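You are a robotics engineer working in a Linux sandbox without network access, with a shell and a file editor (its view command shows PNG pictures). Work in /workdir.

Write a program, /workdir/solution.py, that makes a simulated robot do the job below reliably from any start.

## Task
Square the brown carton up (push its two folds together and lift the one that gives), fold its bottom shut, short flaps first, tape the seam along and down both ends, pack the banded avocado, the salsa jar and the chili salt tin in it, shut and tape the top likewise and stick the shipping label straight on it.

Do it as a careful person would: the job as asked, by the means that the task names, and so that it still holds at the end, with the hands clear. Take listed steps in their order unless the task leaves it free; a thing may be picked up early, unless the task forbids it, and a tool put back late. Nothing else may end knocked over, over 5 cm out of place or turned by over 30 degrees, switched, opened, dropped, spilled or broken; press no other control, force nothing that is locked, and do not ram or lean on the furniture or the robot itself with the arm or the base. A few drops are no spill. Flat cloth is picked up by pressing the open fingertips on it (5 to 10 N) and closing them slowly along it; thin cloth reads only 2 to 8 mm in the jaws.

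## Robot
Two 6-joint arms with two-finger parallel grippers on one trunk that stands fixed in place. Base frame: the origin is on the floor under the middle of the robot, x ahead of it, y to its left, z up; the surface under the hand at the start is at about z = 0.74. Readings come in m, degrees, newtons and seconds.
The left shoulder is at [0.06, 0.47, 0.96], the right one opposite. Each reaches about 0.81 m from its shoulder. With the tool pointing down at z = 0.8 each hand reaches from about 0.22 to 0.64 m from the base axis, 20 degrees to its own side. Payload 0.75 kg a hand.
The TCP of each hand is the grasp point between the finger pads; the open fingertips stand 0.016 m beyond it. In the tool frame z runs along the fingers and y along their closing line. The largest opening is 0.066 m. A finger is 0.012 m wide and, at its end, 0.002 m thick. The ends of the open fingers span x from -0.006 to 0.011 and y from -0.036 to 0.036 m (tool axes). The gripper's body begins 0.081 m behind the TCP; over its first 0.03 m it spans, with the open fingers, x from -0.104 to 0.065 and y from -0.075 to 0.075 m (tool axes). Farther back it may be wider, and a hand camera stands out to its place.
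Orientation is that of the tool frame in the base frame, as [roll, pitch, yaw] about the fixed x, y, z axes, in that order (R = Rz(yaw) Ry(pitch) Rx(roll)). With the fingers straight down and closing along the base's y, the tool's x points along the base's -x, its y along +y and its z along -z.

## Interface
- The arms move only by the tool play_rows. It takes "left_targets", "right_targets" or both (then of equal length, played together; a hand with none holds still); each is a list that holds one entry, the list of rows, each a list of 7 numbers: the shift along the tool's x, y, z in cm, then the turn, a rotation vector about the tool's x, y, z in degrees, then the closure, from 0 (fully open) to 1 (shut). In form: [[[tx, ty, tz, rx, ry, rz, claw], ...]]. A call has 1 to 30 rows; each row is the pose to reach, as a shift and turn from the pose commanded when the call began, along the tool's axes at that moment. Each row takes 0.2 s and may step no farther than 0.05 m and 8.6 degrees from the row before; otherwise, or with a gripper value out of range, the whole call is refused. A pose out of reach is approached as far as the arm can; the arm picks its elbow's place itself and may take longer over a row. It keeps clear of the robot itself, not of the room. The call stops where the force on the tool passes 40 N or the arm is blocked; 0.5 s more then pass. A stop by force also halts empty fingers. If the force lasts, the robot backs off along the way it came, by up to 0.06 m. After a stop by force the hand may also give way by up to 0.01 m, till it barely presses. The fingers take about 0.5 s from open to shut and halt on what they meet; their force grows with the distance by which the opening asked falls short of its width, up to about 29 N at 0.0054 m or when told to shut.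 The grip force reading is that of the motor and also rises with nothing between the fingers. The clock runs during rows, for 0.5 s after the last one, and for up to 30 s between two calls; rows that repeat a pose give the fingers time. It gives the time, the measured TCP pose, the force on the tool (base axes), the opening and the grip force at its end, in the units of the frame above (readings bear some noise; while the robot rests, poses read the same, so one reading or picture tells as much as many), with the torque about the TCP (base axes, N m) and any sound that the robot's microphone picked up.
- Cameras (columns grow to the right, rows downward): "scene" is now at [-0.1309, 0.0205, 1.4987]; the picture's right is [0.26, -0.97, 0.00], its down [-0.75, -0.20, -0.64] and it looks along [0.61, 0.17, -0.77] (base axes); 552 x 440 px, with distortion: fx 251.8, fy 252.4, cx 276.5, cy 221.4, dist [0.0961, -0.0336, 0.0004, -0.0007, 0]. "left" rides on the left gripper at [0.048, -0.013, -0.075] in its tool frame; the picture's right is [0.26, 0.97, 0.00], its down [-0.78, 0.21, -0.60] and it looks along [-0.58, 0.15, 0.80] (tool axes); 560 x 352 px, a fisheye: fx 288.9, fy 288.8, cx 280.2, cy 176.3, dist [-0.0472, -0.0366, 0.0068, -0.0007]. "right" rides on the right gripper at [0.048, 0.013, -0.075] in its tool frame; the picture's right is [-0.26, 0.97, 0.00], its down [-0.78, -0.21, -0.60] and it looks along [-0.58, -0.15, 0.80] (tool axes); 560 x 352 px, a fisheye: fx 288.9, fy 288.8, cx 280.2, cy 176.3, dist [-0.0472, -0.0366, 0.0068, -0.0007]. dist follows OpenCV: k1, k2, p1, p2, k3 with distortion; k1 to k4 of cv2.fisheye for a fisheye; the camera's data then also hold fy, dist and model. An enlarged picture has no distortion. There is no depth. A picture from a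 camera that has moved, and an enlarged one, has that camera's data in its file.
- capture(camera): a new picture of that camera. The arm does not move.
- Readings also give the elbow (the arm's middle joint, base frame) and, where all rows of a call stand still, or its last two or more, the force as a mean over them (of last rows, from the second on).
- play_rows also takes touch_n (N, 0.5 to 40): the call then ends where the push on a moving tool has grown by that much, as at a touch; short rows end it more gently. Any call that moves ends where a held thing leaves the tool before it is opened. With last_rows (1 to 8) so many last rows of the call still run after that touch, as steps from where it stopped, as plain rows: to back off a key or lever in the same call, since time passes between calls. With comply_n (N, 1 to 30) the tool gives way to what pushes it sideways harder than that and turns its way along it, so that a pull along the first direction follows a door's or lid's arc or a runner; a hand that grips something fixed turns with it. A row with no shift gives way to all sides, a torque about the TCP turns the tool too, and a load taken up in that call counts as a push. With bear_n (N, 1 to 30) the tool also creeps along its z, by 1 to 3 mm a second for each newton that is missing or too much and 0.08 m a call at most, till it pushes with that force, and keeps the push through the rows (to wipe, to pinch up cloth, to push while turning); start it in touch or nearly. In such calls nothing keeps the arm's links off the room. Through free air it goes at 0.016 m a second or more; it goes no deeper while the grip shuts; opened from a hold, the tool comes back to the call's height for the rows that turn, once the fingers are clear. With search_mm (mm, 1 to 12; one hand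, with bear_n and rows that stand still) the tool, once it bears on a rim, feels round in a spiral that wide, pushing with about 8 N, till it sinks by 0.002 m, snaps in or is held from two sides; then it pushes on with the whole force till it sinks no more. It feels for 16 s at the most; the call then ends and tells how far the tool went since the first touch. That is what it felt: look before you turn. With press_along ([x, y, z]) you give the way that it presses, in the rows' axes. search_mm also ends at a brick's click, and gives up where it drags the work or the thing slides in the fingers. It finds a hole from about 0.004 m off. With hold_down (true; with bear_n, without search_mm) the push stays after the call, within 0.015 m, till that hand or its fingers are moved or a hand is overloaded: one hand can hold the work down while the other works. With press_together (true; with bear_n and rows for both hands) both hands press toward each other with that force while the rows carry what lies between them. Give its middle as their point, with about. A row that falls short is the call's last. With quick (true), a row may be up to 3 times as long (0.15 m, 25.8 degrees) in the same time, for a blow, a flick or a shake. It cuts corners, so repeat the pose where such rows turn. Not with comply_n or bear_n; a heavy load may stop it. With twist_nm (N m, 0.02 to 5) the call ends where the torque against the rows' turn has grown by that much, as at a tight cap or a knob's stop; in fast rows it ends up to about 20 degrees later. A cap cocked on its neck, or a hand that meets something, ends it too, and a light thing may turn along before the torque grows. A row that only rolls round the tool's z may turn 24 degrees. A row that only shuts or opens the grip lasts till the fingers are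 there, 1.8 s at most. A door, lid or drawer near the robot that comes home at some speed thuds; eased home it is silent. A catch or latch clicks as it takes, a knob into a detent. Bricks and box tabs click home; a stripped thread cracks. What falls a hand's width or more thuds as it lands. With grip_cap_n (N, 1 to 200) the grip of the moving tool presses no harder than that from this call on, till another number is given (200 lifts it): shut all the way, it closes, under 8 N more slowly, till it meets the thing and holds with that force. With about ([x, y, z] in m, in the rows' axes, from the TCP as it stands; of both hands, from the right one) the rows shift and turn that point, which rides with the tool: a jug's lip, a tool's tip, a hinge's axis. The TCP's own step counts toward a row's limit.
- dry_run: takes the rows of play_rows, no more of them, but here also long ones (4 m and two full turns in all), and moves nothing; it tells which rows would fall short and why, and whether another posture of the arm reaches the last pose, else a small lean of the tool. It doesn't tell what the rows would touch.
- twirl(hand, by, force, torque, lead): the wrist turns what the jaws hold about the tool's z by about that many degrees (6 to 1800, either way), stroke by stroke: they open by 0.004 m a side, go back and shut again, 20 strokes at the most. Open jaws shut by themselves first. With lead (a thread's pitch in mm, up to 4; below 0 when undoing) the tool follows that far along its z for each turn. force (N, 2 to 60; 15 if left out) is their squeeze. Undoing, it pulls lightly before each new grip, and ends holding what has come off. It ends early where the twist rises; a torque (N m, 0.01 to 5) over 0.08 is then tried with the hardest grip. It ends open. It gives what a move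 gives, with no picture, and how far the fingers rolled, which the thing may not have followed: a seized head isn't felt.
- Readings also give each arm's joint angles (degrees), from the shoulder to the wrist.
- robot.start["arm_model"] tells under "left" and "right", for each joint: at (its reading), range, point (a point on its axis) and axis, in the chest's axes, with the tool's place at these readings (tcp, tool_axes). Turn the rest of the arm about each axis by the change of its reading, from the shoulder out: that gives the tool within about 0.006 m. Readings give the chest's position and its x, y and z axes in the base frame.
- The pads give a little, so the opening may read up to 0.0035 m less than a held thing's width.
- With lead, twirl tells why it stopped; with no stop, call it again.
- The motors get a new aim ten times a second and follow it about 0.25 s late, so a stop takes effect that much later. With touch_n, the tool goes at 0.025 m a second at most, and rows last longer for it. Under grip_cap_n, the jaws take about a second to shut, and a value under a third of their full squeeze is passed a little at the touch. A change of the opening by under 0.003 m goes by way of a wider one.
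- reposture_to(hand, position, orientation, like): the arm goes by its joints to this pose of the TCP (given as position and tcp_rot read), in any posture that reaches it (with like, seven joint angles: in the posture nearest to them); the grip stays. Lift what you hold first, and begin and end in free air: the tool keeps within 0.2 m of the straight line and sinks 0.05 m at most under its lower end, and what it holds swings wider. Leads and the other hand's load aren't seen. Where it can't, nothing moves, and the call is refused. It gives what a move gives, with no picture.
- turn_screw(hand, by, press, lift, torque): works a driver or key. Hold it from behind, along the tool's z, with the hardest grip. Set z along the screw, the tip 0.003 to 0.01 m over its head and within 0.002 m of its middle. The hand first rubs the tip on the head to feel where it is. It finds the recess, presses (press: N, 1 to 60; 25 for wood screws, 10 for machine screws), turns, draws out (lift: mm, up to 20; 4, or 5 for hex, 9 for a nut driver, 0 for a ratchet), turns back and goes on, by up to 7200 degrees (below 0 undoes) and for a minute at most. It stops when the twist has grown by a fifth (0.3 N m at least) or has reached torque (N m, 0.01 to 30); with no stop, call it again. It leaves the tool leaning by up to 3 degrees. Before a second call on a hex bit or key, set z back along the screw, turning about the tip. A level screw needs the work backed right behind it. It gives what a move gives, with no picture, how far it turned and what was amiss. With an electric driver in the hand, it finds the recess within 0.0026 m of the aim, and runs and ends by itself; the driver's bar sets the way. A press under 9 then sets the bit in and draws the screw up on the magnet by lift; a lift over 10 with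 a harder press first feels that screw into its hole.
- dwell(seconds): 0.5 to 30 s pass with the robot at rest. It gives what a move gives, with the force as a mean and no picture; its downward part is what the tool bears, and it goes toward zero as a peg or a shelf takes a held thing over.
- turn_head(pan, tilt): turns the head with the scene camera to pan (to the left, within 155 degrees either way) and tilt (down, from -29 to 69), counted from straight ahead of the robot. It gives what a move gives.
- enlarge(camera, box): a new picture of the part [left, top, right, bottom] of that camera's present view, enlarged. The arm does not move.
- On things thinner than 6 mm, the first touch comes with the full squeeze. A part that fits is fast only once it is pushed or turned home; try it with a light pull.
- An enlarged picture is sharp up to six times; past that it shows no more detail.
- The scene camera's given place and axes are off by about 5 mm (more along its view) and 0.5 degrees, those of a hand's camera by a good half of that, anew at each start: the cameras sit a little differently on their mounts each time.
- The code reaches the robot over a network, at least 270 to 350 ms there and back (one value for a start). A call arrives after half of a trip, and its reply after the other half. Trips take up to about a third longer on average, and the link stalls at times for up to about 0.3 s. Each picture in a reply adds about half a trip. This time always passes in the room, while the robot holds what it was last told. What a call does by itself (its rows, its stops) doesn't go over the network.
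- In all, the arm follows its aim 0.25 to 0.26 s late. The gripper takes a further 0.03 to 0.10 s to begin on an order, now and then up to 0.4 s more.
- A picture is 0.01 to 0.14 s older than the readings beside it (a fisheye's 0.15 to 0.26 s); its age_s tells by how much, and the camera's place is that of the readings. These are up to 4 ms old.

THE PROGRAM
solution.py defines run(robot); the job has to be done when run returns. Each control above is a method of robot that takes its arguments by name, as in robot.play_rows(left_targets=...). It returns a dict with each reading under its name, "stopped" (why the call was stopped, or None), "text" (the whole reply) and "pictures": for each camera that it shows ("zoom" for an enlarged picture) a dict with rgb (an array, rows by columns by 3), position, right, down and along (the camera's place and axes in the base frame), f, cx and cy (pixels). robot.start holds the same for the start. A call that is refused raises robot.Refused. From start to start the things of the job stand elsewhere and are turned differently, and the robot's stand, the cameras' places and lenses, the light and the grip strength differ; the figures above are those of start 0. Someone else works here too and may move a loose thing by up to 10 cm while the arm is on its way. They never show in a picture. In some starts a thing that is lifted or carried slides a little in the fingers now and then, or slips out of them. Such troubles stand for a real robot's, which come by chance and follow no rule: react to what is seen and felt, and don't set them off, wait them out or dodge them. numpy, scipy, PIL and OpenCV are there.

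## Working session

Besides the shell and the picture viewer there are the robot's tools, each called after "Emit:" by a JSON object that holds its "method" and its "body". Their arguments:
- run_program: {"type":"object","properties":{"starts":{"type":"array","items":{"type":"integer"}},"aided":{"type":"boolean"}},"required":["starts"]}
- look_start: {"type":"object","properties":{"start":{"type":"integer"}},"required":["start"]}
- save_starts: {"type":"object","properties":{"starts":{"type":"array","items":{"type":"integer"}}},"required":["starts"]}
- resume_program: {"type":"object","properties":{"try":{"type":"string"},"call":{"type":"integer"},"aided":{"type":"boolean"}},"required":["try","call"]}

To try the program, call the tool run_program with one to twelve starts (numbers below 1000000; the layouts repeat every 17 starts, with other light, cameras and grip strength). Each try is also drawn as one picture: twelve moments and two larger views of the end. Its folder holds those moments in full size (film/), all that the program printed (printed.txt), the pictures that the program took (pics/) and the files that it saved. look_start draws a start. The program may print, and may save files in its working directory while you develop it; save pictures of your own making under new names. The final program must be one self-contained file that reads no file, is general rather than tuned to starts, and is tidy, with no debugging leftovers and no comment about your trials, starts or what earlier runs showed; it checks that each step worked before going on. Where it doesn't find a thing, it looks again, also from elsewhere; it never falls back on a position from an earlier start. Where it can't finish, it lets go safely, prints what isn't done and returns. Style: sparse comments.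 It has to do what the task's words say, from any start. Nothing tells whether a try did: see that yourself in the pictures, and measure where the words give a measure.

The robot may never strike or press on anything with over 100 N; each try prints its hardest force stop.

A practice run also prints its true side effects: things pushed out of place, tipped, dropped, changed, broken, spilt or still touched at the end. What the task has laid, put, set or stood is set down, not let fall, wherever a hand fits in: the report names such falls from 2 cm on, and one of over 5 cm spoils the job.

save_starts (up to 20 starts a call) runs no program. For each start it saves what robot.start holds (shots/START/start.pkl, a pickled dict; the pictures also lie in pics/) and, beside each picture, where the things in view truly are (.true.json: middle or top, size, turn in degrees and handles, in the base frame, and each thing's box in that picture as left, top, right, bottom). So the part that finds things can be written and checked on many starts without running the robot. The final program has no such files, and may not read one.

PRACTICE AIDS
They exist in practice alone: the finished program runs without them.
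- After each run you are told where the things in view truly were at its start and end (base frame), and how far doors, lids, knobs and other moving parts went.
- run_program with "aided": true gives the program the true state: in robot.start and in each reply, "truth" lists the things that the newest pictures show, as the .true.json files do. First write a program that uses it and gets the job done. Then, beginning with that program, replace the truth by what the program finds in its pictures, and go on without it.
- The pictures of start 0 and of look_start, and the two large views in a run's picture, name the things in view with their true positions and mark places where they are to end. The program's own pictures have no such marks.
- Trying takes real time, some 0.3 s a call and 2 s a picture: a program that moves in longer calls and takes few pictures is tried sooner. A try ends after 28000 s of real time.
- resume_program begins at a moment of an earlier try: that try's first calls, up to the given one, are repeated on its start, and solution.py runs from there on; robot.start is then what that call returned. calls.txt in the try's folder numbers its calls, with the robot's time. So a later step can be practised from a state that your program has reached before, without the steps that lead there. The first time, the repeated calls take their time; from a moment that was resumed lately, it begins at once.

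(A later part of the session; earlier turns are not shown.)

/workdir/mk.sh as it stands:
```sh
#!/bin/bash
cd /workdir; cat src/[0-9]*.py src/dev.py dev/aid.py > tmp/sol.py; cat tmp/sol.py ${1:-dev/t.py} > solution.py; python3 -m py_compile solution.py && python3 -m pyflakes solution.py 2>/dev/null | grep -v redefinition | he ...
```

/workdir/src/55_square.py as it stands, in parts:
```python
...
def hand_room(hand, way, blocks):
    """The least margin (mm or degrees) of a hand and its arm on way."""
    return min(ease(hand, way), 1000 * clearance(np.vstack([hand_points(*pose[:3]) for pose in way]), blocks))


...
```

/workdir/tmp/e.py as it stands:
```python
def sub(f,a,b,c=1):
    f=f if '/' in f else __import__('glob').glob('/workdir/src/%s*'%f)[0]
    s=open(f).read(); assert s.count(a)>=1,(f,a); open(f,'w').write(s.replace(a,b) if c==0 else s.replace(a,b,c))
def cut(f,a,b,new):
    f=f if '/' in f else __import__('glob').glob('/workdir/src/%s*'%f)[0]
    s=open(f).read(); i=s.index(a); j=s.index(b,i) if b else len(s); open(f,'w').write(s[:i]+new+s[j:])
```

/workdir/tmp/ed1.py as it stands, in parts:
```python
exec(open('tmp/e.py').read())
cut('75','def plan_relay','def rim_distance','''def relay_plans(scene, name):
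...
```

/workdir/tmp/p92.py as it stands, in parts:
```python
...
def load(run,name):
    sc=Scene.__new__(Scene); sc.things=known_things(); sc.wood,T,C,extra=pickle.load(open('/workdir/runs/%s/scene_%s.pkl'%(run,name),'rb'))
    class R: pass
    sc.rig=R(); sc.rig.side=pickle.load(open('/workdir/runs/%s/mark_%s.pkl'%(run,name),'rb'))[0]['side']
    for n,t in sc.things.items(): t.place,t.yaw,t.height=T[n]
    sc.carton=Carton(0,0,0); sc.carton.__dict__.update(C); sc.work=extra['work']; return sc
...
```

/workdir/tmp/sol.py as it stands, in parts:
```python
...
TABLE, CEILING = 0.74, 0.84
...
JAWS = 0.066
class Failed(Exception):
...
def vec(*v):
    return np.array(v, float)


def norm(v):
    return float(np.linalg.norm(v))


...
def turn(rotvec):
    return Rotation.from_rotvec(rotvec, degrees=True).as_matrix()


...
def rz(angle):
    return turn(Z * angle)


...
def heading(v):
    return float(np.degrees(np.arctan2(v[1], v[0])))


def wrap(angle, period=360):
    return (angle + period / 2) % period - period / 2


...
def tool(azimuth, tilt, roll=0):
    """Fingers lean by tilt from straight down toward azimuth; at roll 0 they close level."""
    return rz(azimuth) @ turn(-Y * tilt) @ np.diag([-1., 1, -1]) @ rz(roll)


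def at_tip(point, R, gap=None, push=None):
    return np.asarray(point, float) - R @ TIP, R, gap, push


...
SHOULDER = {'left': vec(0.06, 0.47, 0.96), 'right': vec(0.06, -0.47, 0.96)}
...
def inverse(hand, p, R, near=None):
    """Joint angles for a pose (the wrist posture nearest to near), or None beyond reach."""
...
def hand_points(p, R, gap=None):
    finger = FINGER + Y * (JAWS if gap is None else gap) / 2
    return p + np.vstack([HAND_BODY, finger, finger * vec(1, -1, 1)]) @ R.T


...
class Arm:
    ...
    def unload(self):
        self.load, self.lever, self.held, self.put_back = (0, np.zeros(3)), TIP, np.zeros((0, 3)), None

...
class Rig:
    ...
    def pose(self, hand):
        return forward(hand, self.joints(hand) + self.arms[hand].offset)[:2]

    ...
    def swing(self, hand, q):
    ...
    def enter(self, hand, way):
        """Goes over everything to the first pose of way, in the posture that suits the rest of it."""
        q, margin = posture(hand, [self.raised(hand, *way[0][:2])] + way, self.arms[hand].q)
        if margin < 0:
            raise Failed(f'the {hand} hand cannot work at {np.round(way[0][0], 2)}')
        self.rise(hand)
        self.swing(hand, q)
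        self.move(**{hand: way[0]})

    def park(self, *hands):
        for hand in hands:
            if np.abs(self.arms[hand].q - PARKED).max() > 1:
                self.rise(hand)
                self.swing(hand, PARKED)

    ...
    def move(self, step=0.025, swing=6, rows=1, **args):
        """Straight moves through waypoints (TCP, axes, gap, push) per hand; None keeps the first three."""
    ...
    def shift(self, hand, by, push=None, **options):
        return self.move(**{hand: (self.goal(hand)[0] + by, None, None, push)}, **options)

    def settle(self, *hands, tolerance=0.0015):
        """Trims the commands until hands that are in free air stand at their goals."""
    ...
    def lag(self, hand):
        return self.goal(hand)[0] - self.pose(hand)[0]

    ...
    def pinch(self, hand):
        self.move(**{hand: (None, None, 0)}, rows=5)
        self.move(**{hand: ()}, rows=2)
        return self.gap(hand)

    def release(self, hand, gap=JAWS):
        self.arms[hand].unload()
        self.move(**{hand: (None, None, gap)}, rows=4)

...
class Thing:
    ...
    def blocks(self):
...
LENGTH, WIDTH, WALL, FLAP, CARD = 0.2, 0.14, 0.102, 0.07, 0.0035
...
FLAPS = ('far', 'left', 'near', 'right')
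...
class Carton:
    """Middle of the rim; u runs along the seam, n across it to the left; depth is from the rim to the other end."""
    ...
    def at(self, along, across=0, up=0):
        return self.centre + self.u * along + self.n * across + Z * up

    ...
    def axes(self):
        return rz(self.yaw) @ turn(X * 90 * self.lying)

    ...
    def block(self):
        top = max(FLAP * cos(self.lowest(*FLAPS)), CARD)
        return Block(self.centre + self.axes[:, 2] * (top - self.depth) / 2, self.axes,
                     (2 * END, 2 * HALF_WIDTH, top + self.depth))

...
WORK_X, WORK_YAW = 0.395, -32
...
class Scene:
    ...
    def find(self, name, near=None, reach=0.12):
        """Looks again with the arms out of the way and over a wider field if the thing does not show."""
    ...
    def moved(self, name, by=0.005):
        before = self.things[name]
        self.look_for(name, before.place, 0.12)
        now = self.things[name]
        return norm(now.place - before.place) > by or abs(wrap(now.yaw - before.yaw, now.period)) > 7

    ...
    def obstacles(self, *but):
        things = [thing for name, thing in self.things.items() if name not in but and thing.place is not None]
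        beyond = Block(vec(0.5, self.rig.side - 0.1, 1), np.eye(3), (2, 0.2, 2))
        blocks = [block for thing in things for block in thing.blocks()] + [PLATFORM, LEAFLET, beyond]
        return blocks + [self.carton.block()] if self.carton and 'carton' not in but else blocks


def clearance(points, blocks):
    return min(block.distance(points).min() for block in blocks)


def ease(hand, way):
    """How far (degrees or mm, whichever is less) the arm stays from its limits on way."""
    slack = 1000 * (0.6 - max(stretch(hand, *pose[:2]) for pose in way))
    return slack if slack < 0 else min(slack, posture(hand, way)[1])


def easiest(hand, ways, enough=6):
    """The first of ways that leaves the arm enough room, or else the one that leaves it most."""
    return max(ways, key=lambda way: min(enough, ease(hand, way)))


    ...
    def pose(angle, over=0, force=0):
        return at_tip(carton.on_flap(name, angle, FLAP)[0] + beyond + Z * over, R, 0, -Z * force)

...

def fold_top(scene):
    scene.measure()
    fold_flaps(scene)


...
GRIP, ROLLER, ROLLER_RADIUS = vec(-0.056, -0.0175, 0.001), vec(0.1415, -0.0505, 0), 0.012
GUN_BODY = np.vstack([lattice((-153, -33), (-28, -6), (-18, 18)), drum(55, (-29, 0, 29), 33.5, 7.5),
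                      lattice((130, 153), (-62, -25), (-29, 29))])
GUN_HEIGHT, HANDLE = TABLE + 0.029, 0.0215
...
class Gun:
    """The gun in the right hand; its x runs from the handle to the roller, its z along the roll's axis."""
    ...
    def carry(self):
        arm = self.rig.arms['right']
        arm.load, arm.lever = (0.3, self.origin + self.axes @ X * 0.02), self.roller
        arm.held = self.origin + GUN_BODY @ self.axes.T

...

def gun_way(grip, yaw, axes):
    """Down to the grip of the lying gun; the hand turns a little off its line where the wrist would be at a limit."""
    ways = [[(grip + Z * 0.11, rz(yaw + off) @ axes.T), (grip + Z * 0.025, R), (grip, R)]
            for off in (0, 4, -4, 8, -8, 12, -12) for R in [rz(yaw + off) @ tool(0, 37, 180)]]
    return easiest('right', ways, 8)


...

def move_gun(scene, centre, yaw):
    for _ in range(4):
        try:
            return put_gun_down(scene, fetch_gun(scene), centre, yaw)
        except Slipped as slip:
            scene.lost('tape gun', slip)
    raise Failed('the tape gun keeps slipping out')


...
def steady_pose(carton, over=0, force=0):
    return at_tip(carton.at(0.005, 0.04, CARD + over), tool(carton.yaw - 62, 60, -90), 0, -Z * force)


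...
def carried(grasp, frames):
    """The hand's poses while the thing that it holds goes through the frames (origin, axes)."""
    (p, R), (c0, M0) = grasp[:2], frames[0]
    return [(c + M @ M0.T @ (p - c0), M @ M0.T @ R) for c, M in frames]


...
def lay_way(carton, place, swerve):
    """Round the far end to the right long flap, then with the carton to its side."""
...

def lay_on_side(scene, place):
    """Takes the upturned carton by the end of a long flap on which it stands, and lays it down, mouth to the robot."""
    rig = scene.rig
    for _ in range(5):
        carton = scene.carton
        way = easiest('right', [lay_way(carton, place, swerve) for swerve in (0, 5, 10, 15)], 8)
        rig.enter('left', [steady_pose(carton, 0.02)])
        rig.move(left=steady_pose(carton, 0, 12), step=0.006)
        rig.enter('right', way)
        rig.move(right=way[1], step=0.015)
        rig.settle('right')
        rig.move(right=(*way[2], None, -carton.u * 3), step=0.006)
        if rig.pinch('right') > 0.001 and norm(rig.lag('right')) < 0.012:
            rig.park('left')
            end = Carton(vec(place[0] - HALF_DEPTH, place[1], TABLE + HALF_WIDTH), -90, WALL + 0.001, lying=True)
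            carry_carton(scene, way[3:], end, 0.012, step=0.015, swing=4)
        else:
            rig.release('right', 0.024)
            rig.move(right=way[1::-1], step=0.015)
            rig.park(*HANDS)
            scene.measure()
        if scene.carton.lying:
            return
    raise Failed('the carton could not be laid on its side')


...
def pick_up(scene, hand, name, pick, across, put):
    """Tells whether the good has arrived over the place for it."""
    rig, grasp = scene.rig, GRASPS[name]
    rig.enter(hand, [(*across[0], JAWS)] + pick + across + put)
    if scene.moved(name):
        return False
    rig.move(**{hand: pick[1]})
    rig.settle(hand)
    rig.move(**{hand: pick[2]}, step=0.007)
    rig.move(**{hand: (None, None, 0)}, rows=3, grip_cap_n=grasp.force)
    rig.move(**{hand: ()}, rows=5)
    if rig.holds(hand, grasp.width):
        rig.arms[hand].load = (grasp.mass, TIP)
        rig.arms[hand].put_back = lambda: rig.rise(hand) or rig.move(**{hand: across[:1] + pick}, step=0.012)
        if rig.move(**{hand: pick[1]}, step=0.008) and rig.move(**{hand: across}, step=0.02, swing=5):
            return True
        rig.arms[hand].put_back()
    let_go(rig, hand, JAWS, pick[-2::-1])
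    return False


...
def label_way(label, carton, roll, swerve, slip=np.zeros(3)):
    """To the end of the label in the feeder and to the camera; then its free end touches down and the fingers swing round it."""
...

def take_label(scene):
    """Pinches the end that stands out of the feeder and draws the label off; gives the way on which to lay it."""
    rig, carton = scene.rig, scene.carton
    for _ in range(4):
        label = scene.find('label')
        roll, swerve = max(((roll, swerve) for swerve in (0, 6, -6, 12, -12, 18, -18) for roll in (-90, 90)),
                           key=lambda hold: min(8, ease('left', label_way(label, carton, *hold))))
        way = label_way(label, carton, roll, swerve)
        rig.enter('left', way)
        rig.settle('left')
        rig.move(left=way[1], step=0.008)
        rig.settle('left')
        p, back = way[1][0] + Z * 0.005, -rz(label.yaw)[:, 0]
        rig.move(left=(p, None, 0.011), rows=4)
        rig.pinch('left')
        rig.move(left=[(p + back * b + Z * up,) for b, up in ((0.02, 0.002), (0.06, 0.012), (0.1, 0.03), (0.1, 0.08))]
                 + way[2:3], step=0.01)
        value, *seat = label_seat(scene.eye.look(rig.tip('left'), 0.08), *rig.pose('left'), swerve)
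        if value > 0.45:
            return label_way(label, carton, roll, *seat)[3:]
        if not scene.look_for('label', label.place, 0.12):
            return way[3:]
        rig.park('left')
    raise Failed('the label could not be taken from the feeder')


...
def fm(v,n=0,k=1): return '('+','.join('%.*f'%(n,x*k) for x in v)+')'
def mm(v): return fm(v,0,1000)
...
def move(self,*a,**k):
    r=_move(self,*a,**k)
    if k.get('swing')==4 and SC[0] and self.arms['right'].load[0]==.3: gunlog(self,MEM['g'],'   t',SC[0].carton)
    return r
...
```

```bash
cd /workdir; grep -n "work_place\|work_room\|scene.work" src/*.py | cut -c1-170; cat > tmp/ed2.py <<'E'
exec(open('tmp/e.py').read())
cut('80','def take_label','        rig.enter(\'left\', way)','''def drawing_way(label, grasp):
    """From the pinch on the label's end, back and up until the label has left the feeder."""
    p, R, back = grasp[0] + Z * 0.005, grasp[1], -rz(label.yaw)[:, 0]
    return [(p + back * b + Z * up, R, 0) for b, up in ((0, 0), (0.02, 0.002), (0.06, 0.012), (0.1, 0.03), (0.1, 0.08))]


def label_hold(label, carton):
    """The rating, roll and swerve of the hold that is easy on the arm and keeps the hand off the carton."""
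    holds = []
    for roll, swerve in ((roll, swerve) for roll in (-90, 90) for swerve in (0, 6, -6, 12, -12, 18, -18)):
        way = label_way(label, carton, roll, swerve)
        points = np.vstack([hand_points(*pose[:3]) for pose in way[:1] + drawing_way(label, way[1])])
        holds.append((min(8, ease('left', way), 1000 * clearance(points, [carton.block()]) - 4), roll, swerve))
    return max(holds, key=lambda hold: hold[0])


def take_label(scene):
    """Pinches the end that stands out of the feeder and draws the label off; gives the way on which to lay it."""
    rig, carton = scene.rig, scene.carton
    for _ in range(4):
        label = scene.find('label')
        _, roll, swerve = label_hold(label, carton)
        way = label_way(label, carton, roll, swerve)
''')
cut('80',"        p, back = way[1][0] + Z * 0.005, -rz","        value, *seat",'''        draw = drawing_way(label, way[1])
        rig.move(left=(*draw[0][:2], 0.011), rows=4)
        rig.pinch('left')
        rig.move(left=draw[1:] + way[2:3], step=0.01)
''')
E
python3 tmp/ed2.py; ./mk.sh; cat > tmp/p95b.py <<'E'
exec(open('/workdir/tmp/p92.py').read().split("if __name__")[0])
import sys,glob
seen=set()
for f in sorted(glob.glob('/workdir/runs/08[234]_*/scene_turn_over.pkl'))[::-1]:
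    run=f.split('/')[-2]; L=int(run.split('start')[1])%17
    if L in seen: continue
    seen.add(L); sc=load(run,'turn_over'); label=sc.things['label']; s=''
    for a in (0,.01,.02,.03,.04,.05):
        c=Carton(vec(WORK_X-.4*a-.01,-.17-a+.003,.843),-36,WALL); c.flaps=dict.fromkeys(FLAPS,90)
        s+=' %.0f(%d,%d)'%label_hold(label,c)
    print(L,mm(sc.work[:2]),mm(label.place[:2]),round(label.yaw),s)
E
python3 tmp/p95b.py | sort -n
```

```text
src/50_scene.py:126:def work_room(scene, place, *but):
src/50_scene.py:132:def work_place(scene):
src/50_scene.py:135:    return max(places, key=lambda place: min(0.019, work_room(scene, place, 'tape gun')))
src/55_square.py:70:    return best_place(flat, lambda place, offset: squaring_margins(blocks, scene.work, place, flat.yaw, offset),
src/55_square.py:147:        if (cramped or work_room(scene, scene.work) < 0.018) and gun_aside(scene):
src/55_square.py:236:    scene.work = work_place(scene)
src/60_flaps.py:118:        before, astray = dict(carton.flaps), max(norm((carton.centre - scene.work)[:2]) / 0.02, abs(carton.yaw - WORK_YAW) / 8)
src/60_flaps.py:126:            slide_carton(rig, carton, scene.work, WORK_YAW)
src/70_flip.py:115:    stand_up(scene, scene.work)
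src/70_flip.py:120:    lay_on_side(scene, vec(WORK_X, min(scene.work[1] - 0.01, -0.18), 0))
src/70_flip.py:121:    stand_up(scene, vec(WORK_X, min(scene.work[1], scene.things['tray'].place[1] - 0.36), 0))
0 (395,-170) (542,179) -23  8(-90,0) 8(-90,0) 8(-90,0) 8(-90,0) 8(-90,0) 8(-90,0)
1 (383,-200) (590,28) -16  8(-90,0) 8(-90,0) 8(-90,0) 8(-90,0) 8(-90,0) 8(-90,0)
3 (395,-170) (617,237) -4  8(-90,0) 8(-90,0) 8(-90,0) 8(-90,0) 8(-90,0) 8(-90,0)
4 (395,-170) (542,38) 8  8(-90,12) 8(-90,6) 8(-90,0) 8(-90,0) 8(-90,0) 8(-90,0)
5 (395,-170) (588,74) -13  8(-90,0) 8(-90,0) 8(-90,0) 8(-90,0) 8(-90,0) 8(-90,0)
6 (395,-170) (539,163) -25  8(-90,0) 8(-90,0) 8(-90,0) 8(-90,0) 8(-90,0) 8(-90,0)
7 (395,-170) (550,13) 16  -3(-90,12) -0(-90,12) 4(-90,12) 7(-90,6) 8(-90,6) 8(-90,6)
8 (395,-170) (561,82) -3  8(-90,0) 8(-90,0) 8(-90,0) 8(-90,0) 8(-90,0) 8(-90,0)
9 (395,-170) (503,30) 0  8(-90,0) 8(-90,0) 8(-90,0) 8(-90,0) 8(-90,0) 8(-90,0)
10 (395,-170) (535,3) 19  -9(-90,12) -7(-90,12) -3(-90,12) -0(-90,12) 2(-90,12) 4(-90,6)
11 (395,-170) (525,154) 12  8(-90,0) 8(-90,0) 8(-90,0) 8(-90,0) 8(-90,0) 8(-90,0)
12 (395,-170) (545,104) -28  8(-90,0) 8(-90,0) 8(-90,0) 8(-90,0) 8(-90,0) 8(-90,0)
13 (395,-170) (586,121) -24  8(-90,0) 8(-90,0) 8(-90,0) 8(-90,0) 8(-90,0) 8(-90,0)
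14 (395,-170) (566,203) -8  8(-90,0) 8(-90,0) 8(-90,0) 8(-90,0) 8(-90,0) 8(-90,0)
15 (395,-170) (499,12) 5  -1(-90,12) 6(-90,12) 8(-90,6) 8(-90,0) 8(-90,0) 8(-90,0)
16 (395,-170) (542,-15) -26  8(-90,0) 8(-90,0) 8(-90,0) 8(-90,0) 8(-90,0) 8(-90,0)
```

```bash
cd /workdir; cat > tmp/p95c.py <<'E'
exec(open('/workdir/tmp/p92.py').read().split("if __name__")[0])
for run in ('084_start95','082_start58','084_start100'):
    sc=load(run,'tape_top'); label,carton=sc.things['label'],sc.carton
    for roll in (-90,90):
      for sw in (0,6,12,18,24,30):
        sw=sw*(1 if roll<0 else -1)
        way=label_way(label,carton,roll,sw)
        points = np.vstack([hand_points(*pose[:3]) for pose in way[:1] + drawing_way(label, way[1])])
        print(run,roll,sw,'az %.0f'%heading(way[1][1][:,2]),'c%.0f'%(1000*clearance(points,[carton.block()])),'feeder %.0f'%(1000*clearance(np.vstack([hand_points(*pose[:3]) for pose in way[:2]]),label.blocks()[1:])),'ease %.0f'%ease('left',way),[round(ease('left',[w])) for w in way],fm(inverse('left',*way[1][:2])))
E
python3 tmp/p95c.py
```

```text
084_start95 -90 0 az 19 c-17 feeder 24 ease -4 [-1, -4, 42, 28, 27, 26, 26, 25, 23] (65,74,31,-67,78,-168)
084_start95 -90 6 az 12 c-12 feeder 24 ease 4 [6, 4, 42, 30, 29, 28, 28, 27, 25] (65,66,48,-71,69,-159)
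084_start95 -90 12 az 6 c-5 feeder 23 ease 7 [11, 9, 41, 32, 30, 29, 29, 28, 26] (64,61,59,-77,61,-152)
084_start95 -90 18 az -1 c-3 feeder 23 ease -37 [15, 13, 40, 32, 30, 29, 29, 28, 26] (64,57,68,-84,55,-144)
084_start95 -90 24 az -7 c-2 feeder 22 ease 16 [18, 16, 38, 32, 30, 29, 29, 28, 26] (62,54,75,-93,49,-136)
084_start95 -90 30 az -14 c0 feeder 22 ease 5 [20, 18, 35, 31, 30, 28, 28, 27, 26] (61,52,81,-104,45,-126)
084_start95 90 0 az 19 c-23 feeder 24 ease -4 [0, -4, 42, 27, 26, 25, 25, 24, 23] (65,79,20,-66,81,6)
084_start95 90 -6 az 12 c-17 feeder 24 ease -101 [4, 2, 42, 30, 28, 27, 27, 26, 24] (65,68,44,-70,70,18)
084_start95 90 -12 az 6 c-11 feeder 23 ease -2 [10, 8, 42, 31, 30, 28, 28, 27, 26] (65,62,56,-76,62,26)
084_start95 90 -18 az -1 c-3 feeder 23 ease -35 [14, 12, 41, 32, 30, 29, 29, 28, 26] (64,58,65,-83,55,34)
084_start95 90 -24 az -7 c4 feeder 22 ease 15 [17, 15, 39, 32, 30, 29, 29, 28, 26] (63,55,73,-91,49,42)
084_start95 90 -30 az -14 c6 feeder 22 ease 17 [20, 17, 36, 32, 30, 29, 29, 28, 26] (61,53,79,-102,45,52)
082_start58 -90 0 az 16 c-2 feeder 24 ease 3 [6, 3, 42, 26, 25, 24, 24, 23, 22] (63,67,45,-70,71,-163)
082_start58 -90 6 az 9 c1 feeder 24 ease 8 [11, 8, 42, 29, 27, 26, 26, 25, 24] (63,62,57,-75,63,-156)
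082_start58 -90 12 az 3 c4 feeder 23 ease 11 [15, 13, 41, 31, 29, 28, 28, 27, 25] (62,57,66,-82,56,-149)
082_start58 -90 18 az -4 c5 feeder 23 ease -5 [18, 16, 40, 32, 30, 29, 29, 28, 26] (61,54,74,-90,50,-141)
082_start58 -90 24 az -10 c9 feeder 22 ease -16 [21, 18, 38, 32, 30, 29, 29, 28, 26] (59,52,80,-100,45,-132)
082_start58 -90 30 az -17 c13 feeder 22 ease 18 [23, 20, 35, 32, 30, 29, 28, 27, 26] (57,50,85,-112,41,-121)
082_start58 90 0 az 16 c-7 feeder 24 ease -284 [4, 0, 42, 25, 24, 23, 23, 22, 21] (63,70,40,-69,72,14)
082_start58 90 -6 az 9 c-1 feeder 24 ease -105 [10, 7, 42, 28, 27, 26, 26, 25, 23] (63,63,54,-74,64,22)
082_start58 90 -12 az 3 c3 feeder 23 ease -2 [14, 11, 42, 30, 28, 27, 27, 26, 25] (62,59,64,-80,57,29)
082_start58 90 -18 az -4 c9 feeder 23 ease -2 [17, 15, 41, 31, 30, 29, 28, 27, 26] (61,55,72,-88,50,37)
082_start58 90 -24 az -10 c12 feeder 22 ease -26 [20, 17, 39, 32, 30, 29, 29, 28, 26] (60,53,78,-98,45,46)
082_start58 90 -30 az -17 c15 feeder 22 ease 19 [22, 19, 36, 32, 30, 29, 29, 28, 26] (58,51,84,-110,41,57)
084_start100 -90 0 az 5 c-6 feeder 24 ease 16 [19, 16, 42, 27, 25, 24, 25, 24, 22] (67,54,73,-79,62,-149)
084_start100 -90 6 az -2 c4 feeder 24 ease 9 [22, 19, 42, 29, 27, 26, 26, 25, 24] (66,51,81,-86,55,-143)
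084_start100 -90 12 az -8 c12 feeder 23 ease -9 [25, 22, 41, 30, 28, 27, 27, 26, 25] (65,48,87,-95,50,-135)
084_start100 -90 18 az -15 c20 feeder 23 ease -74 [27, 24, 40, 30, 29, 28, 28, 27, 25] (63,46,92,-105,45,-126)
084_start100 -90 24 az -21 c30 feeder 22 ease -5 [29, 25, 38, 30, 29, 27, 27, 26, 25] (61,45,97,-117,42,-116)
084_start100 -90 30 az -27 c40 feeder 22 ease -283 [30, 26, 35, 29, 28, 27, 27, 26, 24] (59,44,100,-131,40,-105)
084_start100 90 0 az 5 c-2 feeder 24 ease -101 [18, 15, 42, 26, 24, 24, 24, 23, 22] (67,55,71,-78,62,29)
084_start100 90 -6 az -2 c1 feeder 24 ease -93 [21, 18, 42, 28, 27, 26, 26, 25, 23] (66,52,78,-85,56,36)
084_start100 90 -12 az -8 c5 feeder 23 ease -65 [24, 21, 42, 30, 28, 27, 27, 26, 25] (65,49,85,-93,50,43)
084_start100 90 -18 az -15 c15 feeder 23 ease 13 [26, 23, 41, 30, 29, 28, 28, 27, 25] (64,47,91,-103,45,52)
084_start100 90 -24 az -21 c27 feeder 22 ease 25 [28, 25, 39, 30, 29, 28, 28, 27, 25] (62,45,95,-116,42,62)
084_start100 90 -30 az -27 c41 feeder 22 ease 24 [29, 26, 36, 30, 28, 27, 27, 26, 24] (60,44,99,-129,40,73)
```

```bash
cd /workdir; cat > tmp/ed3.py <<'E'
exec(open('tmp/e.py').read())
cut('80','def label_hold','def take_label','''def label_hold(label, carton):
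    """The rating, roll and swerve of the hold that is easy on the arm and keeps the hand off the carton."""
    holds = []
    for roll, swerve in ((roll, swerve) for swerve in (0, 6, -6, 12, -12, 18, -18, 24, -24) for roll in (-90, 90)):
        way = label_way(label, carton, roll, swerve)
        taking = way[:1] + drawing_way(label, way[1])
        room = 1000 * clearance(np.vstack([hand_points(*pose[:3]) for pose in taking]), [carton.block()])
        holds.append((min(8, ease('left', taking + way[2:]), room - 4), roll, swerve))
    return max(holds, key=lambda hold: hold[0])


def leave_room_for_label(scene):
    """Moves the work place to the right until the left hand fits in before the feeder; folding shifts the carton a little."""
    while scene.work[1] > -0.205:
        shut = Carton(scene.work + vec(-0.01, 0.003, TABLE + WALL), WORK_YAW - 4, WALL)
        shut.flaps = dict.fromkeys(FLAPS, 90)
        if label_hold(scene.things['label'], shut)[0] > 7:
            break
        scene.work = scene.work - vec(0.004, 0.01, 0)


''')
sub('60','''def fold_top(scene):
''','''def fold_top(scene):
    leave_room_for_label(scene)
''')
sub('75','''    rig.move(**{hand: pick[2]}, step=0.007)
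''','''    rig.move(**{hand: pick[2]}, step=0.007)
    rig.settle(hand, tolerance=0.005)
''')
E
python3 tmp/ed3.py; ./mk.sh; cat > tmp/p95b.py <<'E'
exec(open('/workdir/tmp/p92.py').read().split("if __name__")[0])
import sys,glob
for f in sorted(glob.glob('/workdir/runs/08[234]_*/scene_tape_top.pkl'))[::-1]:
    run=f.split('/')[-2]; L=int(run.split('start')[1])%17
    sc=load(run,'tape_top'); label=sc.things['label']; w=sc.work; t0=time.time(); leave_room_for_label(sc); c=sc.carton; c.centre=c.centre+sc.work-w
    print(L,mm(w[:2]),mm(sc.work[:2]),mm(label.place[:2]),round(label.yaw),'%.0f(%d,%d)'%label_hold(label,c),'%.1fs'%(time.time()-t0))
E
python3 tmp/p95b.py | sort -n; grep -h "seat" runs/08*/log.txt | cut -c1-60 | awk '{print $3}' | sed 's/->.*//' | sort | uniq -c
```

```text
0 (395,-170) (395,-170) (542,179) -23 8(-90,0) 0.2s
0 (395,-170) (395,-170) (545,182) -22 8(-90,0) 0.2s
1 (383,-200) (383,-200) (590,28) -16 8(-90,0) 0.2s
3 (395,-170) (395,-170) (617,237) -4 8(-90,0) 0.3s
4 (395,-170) (395,-170) (542,38) 8 8(-90,6) 0.2s
5 (395,-170) (395,-170) (588,74) -13 8(-90,0) 0.3s
6 (395,-170) (395,-170) (537,162) -25 8(-90,0) 0.3s
6 (395,-170) (395,-170) (539,163) -25 8(-90,0) 0.2s
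7 (395,-170) (395,-170) (551,16) 16 -0(-90,12) 0.2s
8 (395,-170) (395,-170) (560,83) -3 8(-90,0) 0.3s
8 (395,-170) (395,-170) (561,82) -3 8(-90,0) 0.3s
9 (395,-170) (395,-170) (503,30) 0 8(-90,12) 0.2s
9 (395,-170) (395,-170) (506,33) 0 8(-90,0) 0.3s
10 (395,-170) (379,-210) (535,3) 19 1(-90,6) 0.4s
11 (395,-170) (395,-170) (523,153) 11 8(-90,0) 0.2s
11 (395,-170) (395,-170) (523,153) 11 8(-90,0) 0.2s
11 (395,-170) (395,-170) (525,154) 12 8(-90,0) 0.2s
13 (395,-170) (395,-170) (581,120) -24 8(-90,0) 0.2s
13 (395,-170) (395,-170) (586,121) -24 8(-90,0) 0.2s
14 (395,-170) (395,-170) (566,203) -8 8(-90,0) 0.3s
15 (395,-170) (395,-170) (499,12) 5 8(90,-18) 0.2s
16 (395,-170) (395,-170) (539,-16) -26 8(-90,0) 0.2s
16 (395,-170) (395,-170) (542,-15) -26 8(-90,0) 0.2s
16 (395,-170) (395,-170) (542,-16) -26 8(-90,0) 0.2s
     31 sw0
      2 sw12
      1 sw6
```

```bash
cd /workdir; cat > tmp/ed4.py <<'E'
exec(open('tmp/e.py').read())
sub('80','(0, 6, -6, 12, -12, 18, -18, 24, -24)','(0, 6, -6, 12, -12)')
sub('80','while scene.work[1] > -0.205:','while scene.work[1] > -0.215:')
sub('80','if label_hold(scene.things[\'label\'], shut)[0] > 7:','if label_hold(scene.things[\'label\'], shut)[0] > 5:')
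E
python3 tmp/ed4.py; ./mk.sh; python3 tmp/p95b.py | sort -n | grep -v "8(-90,0)"; cat src/55_square.py | sed -n 1,75p
```

```text
4 (395,-170) (395,-170) (542,38) 8 8(-90,6) 0.1s
7 (395,-170) (383,-200) (551,16) 16 8(-90,6) 0.2s
9 (395,-170) (395,-170) (503,30) 0 8(-90,12) 0.1s
10 (395,-170) (375,-220) (535,3) 19 5(-90,6) 0.3s
15 (395,-170) (391,-180) (499,12) 5 6(-90,6) 0.2s


# ---------------------------------------------------------------- the flat carton

FOLD, FLAT_WIDTH, FLAT_TOP = 0.17, 0.12, TABLE + 0.011
FLAT_RIM = np.array([p for p in lattice((-170, 170), (-120, 120), (0, 0)) if abs(p[0]) > 0.169 or abs(p[1]) > 0.119])
ANCHOR_GAP, SLIDE, SQUARING_YAW = 0.014, 0.04, -80


def slid(angle):
    return np.interp(angle, (50, 80), (0, SLIDE))


def anchor_pose(fold, yaw, angle=0, push=None):
    """The left fingertips at the left fold; as the wall rises to angle they climb it and lean back."""
    u = rz(yaw)[:, 0]
    tip = fold + u * slid(angle) + (u * cos(angle + 6) + Z * sin(angle + 6)) * np.interp(angle, (34, 52), (0, 0.033))
    return at_tip(tip, tool(yaw, np.interp(angle, (52, 80), (21, 33))), 0, push)


def lifter_pose(fold, yaw, angle=0, push=None):
    """The right fingertips at the right fold, which swings up round the right wall's foot."""
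    tip = fold + rz(yaw)[:, 0] * (slid(angle) + WIDTH * (cos(angle) - 1)) + Z * WIDTH * sin(angle)
    return at_tip(tip, tool(yaw + 180, 35, 90), 0.011, push)


def squaring_ways(place, yaw, offset):
    left, right = (vec(*place[:2], TABLE + 0.003) + rz(yaw) @ vec(s * (FOLD + ANCHOR_GAP), offset, 0) for s in (-1, 1))
    return {'left': [anchor_pose(left + Z * 0.05, yaw)] + [anchor_pose(left, yaw, a) for a in (0, 50, 65, 90)],
            'right': [lifter_pose(right + Z * 0.05, yaw)] + [lifter_pose(right, yaw, a) for a in (0, 30, 60, 90, 125)]}


def lying_centre(place, yaw):
    return vec(*place[:2], TABLE + HALF_WIDTH) + rz(yaw)[:, 0] * (SLIDE + LENGTH / 2 - FOLD)


def hand_room(hand, way, blocks):
    """The least margin (mm or degrees) of a hand and its arm on way."""
    return min(ease(hand, way), 1000 * clearance(np.vstack([hand_points(*pose[:3]) for pose in way]), blocks))


def squaring_margins(blocks, work, place, yaw, offset):
    """Margins (mm or degrees) of carton, hands and arms for squaring the carton up at a place."""
    leaning = lattice((0, 140), (-120, 120), (0, 0)) @ turn(-Y * 128).T + X * (SLIDE - FOLD - CARD) - Z * 0.01
    yield 1000 * clearance(place + np.vstack([FLAT_RIM, leaning]) @ rz(yaw).T, blocks) - 5
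    ways = squaring_ways(place, yaw, offset)
    yield hand_room('left', ways['left'], blocks)
    yield hand_room('right', ways['right'][:3], blocks)
    yield ease('right', ways['right'])
    yield ease('right', stand_way(lying_centre(place, yaw), yaw, work, HALF_DEPTH + FLAP))


def best_place(flat, margins, ample, choices=(None,)):
    """The nearest place whose margins are all ample, or else the best one, as (room, place, choice)."""
    grid, best = [vec(x, y, flat.height) for x in np.arange(0.35, 0.52, 0.01) for y in np.arange(-0.36, 0, 0.01)], (-20, None, 0)
    for place in [flat.place] + sorted(grid, key=lambda place: norm(place - flat.place)):
        for choice in choices:
            for room in accumulate(margins(place, choice), min):
                if room <= best[0]:
                    break
            else:
                best = room, place, choice
        if best[0] > ample:
            break
    return best


def plan_squaring(scene, ample):
    flat, blocks = scene.things['flat carton'], scene.obstacles('flat carton')
    return best_place(flat, lambda place, offset: squaring_margins(blocks, scene.work, place, flat.yaw, offset),
                      ample, (0, -0.03, 0.03))


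def dragging_way(hand, tips, blocks):
    """The most upright hand that can take its fingertips along tips."""
```

```bash
cd /workdir; cat > tmp/ed5.py <<'E'
exec(open('tmp/e.py').read())
sub('70','''def lay_on_side(scene, place):''','''def pinning_way(carton, across, azimuth):
    R = tool(azimuth, 60, -90)
    return [at_tip(carton.at(0, across, CARD + over), R, 0, -Z * force) for over, force in ((0.02, 0), (0, 22))]


def lay_on_side(scene, place):''')
sub('70','''        rig.enter('left', [steady_pose(carton, 0.02)])
        rig.move(left=steady_pose(carton, 0, 12), step=0.006)
''','''        ahead = heading(carton.centre - SHOULDER['left'])
        pin = easiest('left', [pinning_way(carton, across, ahead - swerve) for across in (0.02, 0.04) for swerve in (30, 15)], 8)
        rig.enter('left', pin)
        rig.move(left=pin[1], step=0.006)
''')
sub('70','''        if rig.pinch('right') > 0.001 and norm(rig.lag('right')) < 0.012:''','''        rig.shift('right', carton.u * np.clip(rig.lag('right') @ carton.u, -0.008, 0), -carton.u * 3)
        if rig.pinch('right') > 0.001 and norm(rig.pose('right')[0] - way[2][0]) < 0.012:''')
E
python3 tmp/ed5.py; ./mk.sh; cat > tmp/p99.py <<'E'
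exec(open('/workdir/tmp/p92.py').read().split("if __name__")[0])
import sys,glob
from scipy.spatial import cKDTree
for f in sorted(glob.glob('/workdir/runs/08[4]_*/scene_tape_bottom.pkl'))+glob.glob('/workdir/runs/083_start86/scene_tape_bottom.pkl'):
    run=f.split('/')[-2]; sc=load(run,'tape_bottom'); carton=sc.carton; ahead = heading(carton.centre - SHOULDER['left'])
    way = easiest('right', [lay_way(carton, vec(WORK_X,-.18,0), swerve) for swerve in (0, 5, 10, 15)], 8)
    P=cKDTree(np.vstack([hand_points(*w[:3]) for w in way[:3]]))
    print(run,mm(carton.centre),round(carton.yaw),'old %.0f'%ease('left',[steady_pose(carton,.02)]),'ahead %.0f'%ahead,[(a,s,round(ease('left',w)),round(1000*P.query(hand_points(*w[1][:3]))[0].min())) for a in (0,.02,.04) for s in (30,15,0) for w in [pinning_way(carton,a,ahead-s)]])
E
python3 tmp/p99.py
```

```text
084_start100 (401,-168,912) -35 old 14 ahead -62 [(0, 30, 16, 116), (0, 15, 22, 117), (0, 0, 25, 118), (0.02, 30, 17, 126), (0.02, 15, 24, 128), (0.02, 0, 26, 128), (0.04, 30, 19, 139), (0.04, 15, 25, 140), (0.04, 0, 28, 139)]
084_start101 (397,-155,912) -30 old 23 ahead -62 [(0, 30, 20, 115), (0, 15, 25, 117), (0, 0, 28, 118), (0.02, 30, 21, 126), (0.02, 15, 27, 127), (0.02, 0, 29, 128), (0.04, 30, 23, 138), (0.04, 15, 29, 140), (0.04, 0, 31, 140)]
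084_start102 (382,-152,912) -33 old 24 ahead -63 [(0, 30, 22, 116), (0, 15, 27, 117), (0, 0, 29, 118), (0.02, 30, 23, 126), (0.02, 15, 29, 127), (0.02, 0, 31, 128), (0.04, 30, 25, 138), (0.04, 15, 30, 140), (0.04, 0, 33, 139)]
084_start91 (387,-154,912) -33 old 22 ahead -62 [(0, 30, 21, 116), (0, 15, 27, 117), (0, 0, 29, 118), (0.02, 30, 22, 126), (0.02, 15, 28, 127), (0.02, 0, 30, 128), (0.04, 30, 24, 139), (0.04, 15, 29, 140), (0.04, 0, 32, 139)]
084_start92 (389,-153,912) -33 old 22 ahead -62 [(0, 30, 21, 116), (0, 15, 26, 117), (0, 0, 28, 118), (0.02, 30, 22, 126), (0.02, 15, 28, 127), (0.02, 0, 30, 128), (0.04, 30, 24, 139), (0.04, 15, 29, 140), (0.04, 0, 32, 139)]
084_start93 (386,-170,912) -31 old 21 ahead -63 [(0, 30, 17, 115), (0, 15, 24, 117), (0, 0, 26, 118), (0.02, 30, 19, 126), (0.02, 15, 25, 127), (0.02, 0, 28, 128), (0.04, 30, 21, 138), (0.04, 15, 27, 140), (0.04, 0, 30, 140)]
084_start94 (391,-170,912) -40 old 5 ahead -63 [(0, 30, 16, 116), (0, 15, 23, 117), (0, 0, 25, 118), (0.02, 30, 18, 127), (0.02, 15, 24, 128), (0.02, 0, 27, 127), (0.04, 30, 19, 139), (0.04, 15, 25, 140), (0.04, 0, 28, 139)]
084_start95 (402,-163,912) -37 old 13 ahead -62 [(0, 30, 17, 116), (0, 15, 23, 117), (0, 0, 25, 119), (0.02, 30, 18, 126), (0.02, 15, 25, 128), (0.02, 0, 27, 128), (0.04, 30, 19, 139), (0.04, 15, 26, 140), (0.04, 0, 29, 139)]
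084_start96 (390,-152,912) -36 old 20 ahead -62 [(0, 30, 21, 116), (0, 15, 27, 117), (0, 0, 29, 118), (0.02, 30, 22, 126), (0.02, 15, 28, 128), (0.02, 0, 30, 128), (0.04, 30, 23, 139), (0.04, 15, 29, 140), (0.04, 0, 32, 139)]
084_start97 (396,-159,912) -33 old 19 ahead -62 [(0, 30, 19, 116), (0, 15, 25, 117), (0, 0, 27, 118), (0.02, 30, 20, 126), (0.02, 15, 26, 127), (0.02, 0, 29, 128), (0.04, 30, 22, 139), (0.04, 15, 28, 140), (0.04, 0, 30, 139)]
084_start98 (385,-168,912) -32 old 21 ahead -63 [(0, 30, 18, 115), (0, 15, 24, 117), (0, 0, 26, 118), (0.02, 30, 20, 126), (0.02, 15, 26, 127), (0.02, 0, 28, 128), (0.04, 30, 21, 138), (0.04, 15, 27, 140), (0.04, 0, 30, 139)]
084_start99 (383,-147,912) -34 old 23 ahead -62 [(0, 30, 23, 116), (0, 15, 28, 117), (0, 0, 30, 118), (0.02, 30, 24, 126), (0.02, 15, 29, 127), (0.02, 0, 32, 128), (0.04, 30, 25, 139), (0.04, 15, 31, 140), (0.04, 0, 33, 139)]
083_start86 (377,-184,912) -34 old 17 ahead -64 [(0, 30, 15, 116), (0, 15, 22, 117), (0, 0, 24, 118), (0.02, 30, 17, 126), (0.02, 15, 24, 127), (0.02, 0, 26, 128), (0.04, 30, 18, 139), (0.04, 15, 25, 140), (0.04, 0, 28, 139)]
```

```bash
cd /workdir; cat > tmp/ed6.py <<'E'
exec(open('tmp/e.py').read())
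cut('70','def pinning_way','def lay_on_side','')
cut('70',"        ahead = heading(carton.centre","        rig.enter('right', way)",'''        pin = [at_tip(carton.at(0, 0.03, CARD + over), tool(-85, 60, -90), 0, -Z * force) for over, force in ((0.02, 0), (0, 21))]
        rig.enter('left', pin)
        rig.move(left=pin[1], step=0.006)
''')
cut('65','def gun_way','def move_gun','''def gun_way(scene, grip, yaw, axes):
    """Down to the grip of the lying gun; the hand turns or leans a little where the wrist or the room calls for that."""
    frames = [rz(yaw + off) @ turn(X * lean) for lean in (0, -10, 10, -20, 20) for off in (0, 4, -4, 8, -8, 12, -12)]
    ways = [[(grip + Z * 0.11, F @ axes.T), (grip + Z * 0.025, R), (grip, R)] for F in frames for R in [F @ tool(0, 37, 180)]]
    return roomiest('right', ways, scene.obstacles('tape gun', 'flat carton'), 8)


def draw_gun_home(scene):
    """Draws a gun that cannot be taken as it lies over the table toward its own place, by whatever hold the hand can get."""
    rig, lying, blocks = scene.rig, scene.things['tape gun'], scene.obstacles('tape gun', 'flat carton')
    home, yaw = scene.gun_home
    for part in (1, 0.7, 0.4):
        end = lying.place + part * (home - lying.place), lying.yaw + part * wrap(yaw - lying.yaw)
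        frames = [(lying.place + t * (end[0] - lying.place), rz(lying.yaw + t * (end[1] - lying.yaw))) for t in np.linspace(0, 1, 7)]
        grasps = [(lying.place + rz(lying.yaw) @ vec(-0.08, GRIP[1], 0.004), tool(lying.yaw + azimuth, tilt, roll))
                  for tilt in (0, 20, 40) for azimuth in (0, 180) for roll in (0, 180)]
        room, way = roomiest('right', [[(p + Z * 0.06, R, JAWS)] + carried((p, R), frames) for p, R in grasps], blocks, 8)
        if room > 2 and clearance(np.vstack([c + GUN_BODY @ M.T for c, M in frames[1:]]), blocks) > 0:
            rig.enter('right', way)
            rig.settle('right')
            if rig.move(right=way[1], step=0.01) and rig.pinch('right') > 0.01:
                rig.move(right=way[2:], step=0.012, swing=4)
                lying.place, lying.yaw = end
            rig.release('right')
            return rig.shift('right', Z * 0.05)
    raise Failed('the hand cannot get at the tape gun')


def fetch_gun(scene):
    rig = scene.rig
    for _ in range(6):
        lying, gun = scene.find('tape gun'), Gun(rig)
        room, (over, near, grasp) = gun_way(scene, lying.place + rz(lying.yaw) @ GRIP + Z * scene.gun_higher, lying.yaw, gun.axes)
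        if room < 0:
            draw_gun_home(scene)
        elif rig.enter('right', [(*over, JAWS), near, grasp]) and not scene.moved('tape gun', 0.012):
            if rig.move(right=(near[0] + Z * 0.02, near[1]), step=0.015):
                rig.settle('right')
                if rig.move(right=grasp, step=0.01) and abs(rig.pinch('right') - HANDLE) < 0.005:
                    gun.carry()
                    rig.arms['right'].put_back = lambda: put_gun_down(scene, gun, lying.place, lying.yaw)
                    rig.move(right=over, step=0.012)
                    return gun
            rig.release('right')
            rig.move(right=over)
        rig.park('right')
    raise Failed('the tape gun could not be picked up')


def put_gun_down(scene, gun, centre, yaw):
    rig, lying = scene.rig, scene.things['tape gun']
    _, (over, near, grasp) = gun_way(scene, centre + rz(yaw) @ np.maximum(gun.grip, vec(-1, -1, -0.002)), yaw, gun.axes)
    rig.enter('right', [over, near, grasp])
    rig.move(right=near, step=0.01)
    rig.arms['right'].unload()
    rig.move(right=(*grasp, None, -Z), step=0.004)
    rig.release('right')
    lying.place, lying.yaw = centre, yaw
    rig.move(right=[(near[0] + Z * 0.02,), over])
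    rig.park('right')


''')
sub('10','''        self.swing(hand, q)
        self.move(**{hand: way[0]})''','''        self.swing(hand, q)
        return self.move(**{hand: way[0]})''')
cut('55','def hand_room','def squaring_margins','')
sub('50','''def work_room(''','''def hand_room(hand, way, blocks):
    """The least margin (mm or degrees) of a hand and its arm on way."""
    return min(ease(hand, way), 1000 * clearance(np.vstack([hand_points(*pose[:3]) for pose in way]), blocks))


def roomiest(hand, ways, blocks, enough):
    """As easiest, but among blocks; gives the margin and the way."""
    return max(((min(enough, hand_room(hand, way, blocks)), way) for way in ways), key=lambda option: option[0])


def work_room(''')
E
python3 tmp/ed6.py; ./mk.sh; sed -n '/^def square_up/,$p' src/55_square.py; sed -n '/^def make_room/,/^def [a-l]/p' src/55_square.py; grep -n "gun" src/55_square.py
```

```text
def square_up(scene):
    scene.work = work_place(scene)
    for force in (16, 18, 16, 20, 14):
        opened = open_flat(scene, place_flat(scene), force)
        scene.rig.park(*HANDS)
        if opened and scene.sees_carton(reach=0.02, skew=5):
            scene.things['flat carton'].place = None
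            return
        scene.carton, scene.rig.tallest = None, TABLE_TOP
    raise Failed('the fold did not give')
142:        if (cramped or work_room(scene, scene.work) < 0.018) and gun_aside(scene):
143:            move_gun(scene, *gun_aside(scene))
```

```bash
cd /workdir; cat > tmp/ed7.py <<'E'
exec(open('tmp/e.py').read())
cut('65','def gun_way','def fetch_gun','''def gun_way(scene, grip, yaw, axes):
    """The margin and the way down to the lying gun's grip; the hand turns or leans a little where it has to."""
    options = []
    for lean in (0, -10, 10, -20, 20):
        frames = [rz(yaw + off) @ turn(X * lean) for off in (0, 4, -4, 8, -8, 12, -12)]
        ways = [[(grip + Z * 0.11, F @ axes.T), (grip + Z * 0.025, R), (grip, R)] for F in frames for R in [F @ tool(0, 37, 180)]]
        options.append(roomiest('right', ways, scene.obstacles('tape gun', 'flat carton'), 8))
        if options[-1][0] > 3:
            break
    return max(options, key=lambda option: option[0])


def plan_drawing(scene):
    """A way to draw the gun over the table toward a handy place and yaw, by whatever hold the hand can get, and its end."""
    lying, blocks = scene.things['tape gun'], scene.obstacles('tape gun', 'flat carton')
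    grasps = [(lying.place + rz(lying.yaw) @ vec(-0.08, GRIP[1], 0.004), tool(lying.yaw + azimuth, tilt, roll))
              for tilt in (0, 20, 40) for azimuth in (0, 180) for roll in (0, 180)]
    shift, by = vec(0.45, -0.48, GUN_HEIGHT) - lying.place, wrap(10 - lying.yaw)
    for moved, turned in ((1, 1), (1, 0.6), (0.6, 0.6), (1, 0.3), (1, 0), (0.6, 0.3), (0.5, 0), (0, 0.3)):
        frames = [(lying.place + t * moved * shift, rz(lying.yaw + t ** 2 * turned * by)) for t in np.linspace(0, 1, 11)]
        if moved * norm(shift) + turned * abs(by) / 500 < 0.03 \\
                or clearance(np.vstack([c + GUN_BODY @ M.T for c, M in frames[3:]]), blocks) < 0:
            continue
        room, way = roomiest('right', [[(p + Z * 0.06, R, JAWS)] + carried((p, R), frames) for p, R in grasps], blocks, 8)
        if room > 2:
            return way, (frames[-1][0], heading(frames[-1][1][:, 0]))
    raise Failed('the hand cannot get at the tape gun')


def draw_gun_near(scene):
    rig, lying = scene.rig, scene.things['tape gun']
    way, end = plan_drawing(scene)
    rig.enter('right', way)
    rig.settle('right')
    if rig.move(right=way[1], step=0.01) and rig.pinch('right') > 0.01:
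        rig.move(right=way[2:], step=0.012, swing=4)
        lying.place, lying.yaw = end
    rig.release('right')
    rig.shift('right', Z * 0.05)


''')
sub('65','draw_gun_home(scene)','draw_gun_near(scene)')
E
python3 tmp/ed7.py; ./mk.sh; cat > tmp/p97.py <<'E'
exec(open('/workdir/tmp/p92.py').read().split("if __name__")[0])
import sys,glob
AX=tool(0,52,180).T
def gw(sc,place,yaw): 
    r,w=gun_way(sc,place+rz(yaw)@GRIP,yaw,AX); y=w[2][1][:,1]; return r,np.degrees(np.arcsin(y[2]))
seen=set()
for f in sorted(glob.glob('/workdir/runs/08[234]_*/scene_fold_top.pkl'))[::-1]:
    run=f.split('/')[-2]; L=int(run.split('start')[1])%17
    if L in seen: continue
    seen.add(L); sc=load(run,'fold_top'); g=sc.things['tape gun']; home=pickle.load(open(f,'rb'))[3]['gun_home']
    sc.carton.flaps=dict.fromkeys(FLAPS,48)
    print(L,'side',round(sc.rig.side,3),'now',mm(g.place[:2]),round(g.yaw),'%.0f lean %.0f'%gw(sc,g.place,g.yaw),'home',mm(home[0][:2]),round(home[1]),'%.0f lean %.0f'%gw(sc,*home))
sc=load('084_start97','fold_top'); print('97',gw(sc,vec(.415,-.687,.769),23))
def trial(sc,p,yaw):
    g=sc.things['tape gun']; g.place,g.yaw=p,yaw
    for k in range(5):
        if gw(sc,g.place,g.yaw)[0]>=0: return k
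        try: w,(g.place,g.yaw)=plan_drawing(sc)
        except Failed: return -1
    return -2
print('78',trial(sc,vec(.602,-.153,.769),-126))
rnd=np.random.default_rng(0); res=[]; t0=time.time()
while len(res)<60:
    p=vec(rnd.uniform(.28,.62),rnd.uniform(-.7,-.1),.769); yaw=rnd.uniform(-180,180)
    if clearance(p+GUN_BODY@rz(yaw).T,sc.obstacles('tape gun','flat carton'))<0: continue
    res.append((trial(sc,p,yaw),mm(p[:2]),round(yaw)))
print(np.unique([r[0] for r in res],return_counts=True),time.time()-t0); print([r for r in res if r[0]<0])
E
python3 tmp/p97.py | sort -n
```

```text
(array([-1,  0,  1]), array([ 4, 40, 16])) 6.079765796661377
0 side -0.732 now (440,-617) 5 8 lean 0 home (475,-443) -10 8 lean 0
[(-1, '(553,-146)', -84), (-1, '(508,-271)', -120), (-1, '(424,-348)', -136), (-1, '(544,-202)', -87)]
1 side -0.87 now (440,-640) 5 8 lean 0 home (446,-524) 11 8 lean 0
3 side -0.686 now (440,-571) 5 8 lean 0 home (497,-366) 11 8 lean 0
4 side -0.87 now (435,-552) 7 8 lean 0 home (435,-552) 7 8 lean 0
5 side -0.87 now (440,-640) 5 8 lean 0 home (501,-591) 15 8 lean 0
6 side -0.778 now (440,-640) 5 8 lean 0 home (451,-455) 16 8 lean 0
7 side -0.87 now (440,-640) 5 8 lean 0 home (436,-566) 16 8 lean 0
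8 side -0.824 now (440,-640) 5 8 lean 0 home (471,-486) 7 8 lean 0
9 side -0.778 now (440,-640) 5 8 lean 0 home (422,-491) 3 7 lean 0
10 side -0.87 now (428,-595) 24 8 lean 0 home (428,-595) 24 8 lean 0
11 side -0.732 now (440,-617) 5 8 lean 0 home (395,-404) 25 8 lean 0
12 side -0.778 now (440,-640) 5 8 lean 0 home (455,-468) 0 8 lean 0
13 side -0.824 now (440,-640) 5 8 lean 0 home (521,-503) 6 8 lean 0
14 side -0.686 now (440,-571) 5 8 lean 0 home (448,-362) 17 8 lean 0
15 side -0.839 now (440,-640) 5 8 lean 0 home (426,-512) 25 8 lean 0
16 side -0.87 now (438,-589) 13 8 lean 0 home (438,-589) 13 8 lean 0
78 -1
97 (np.float64(-19.79184978572515), np.float64(20.000000000000004))
```

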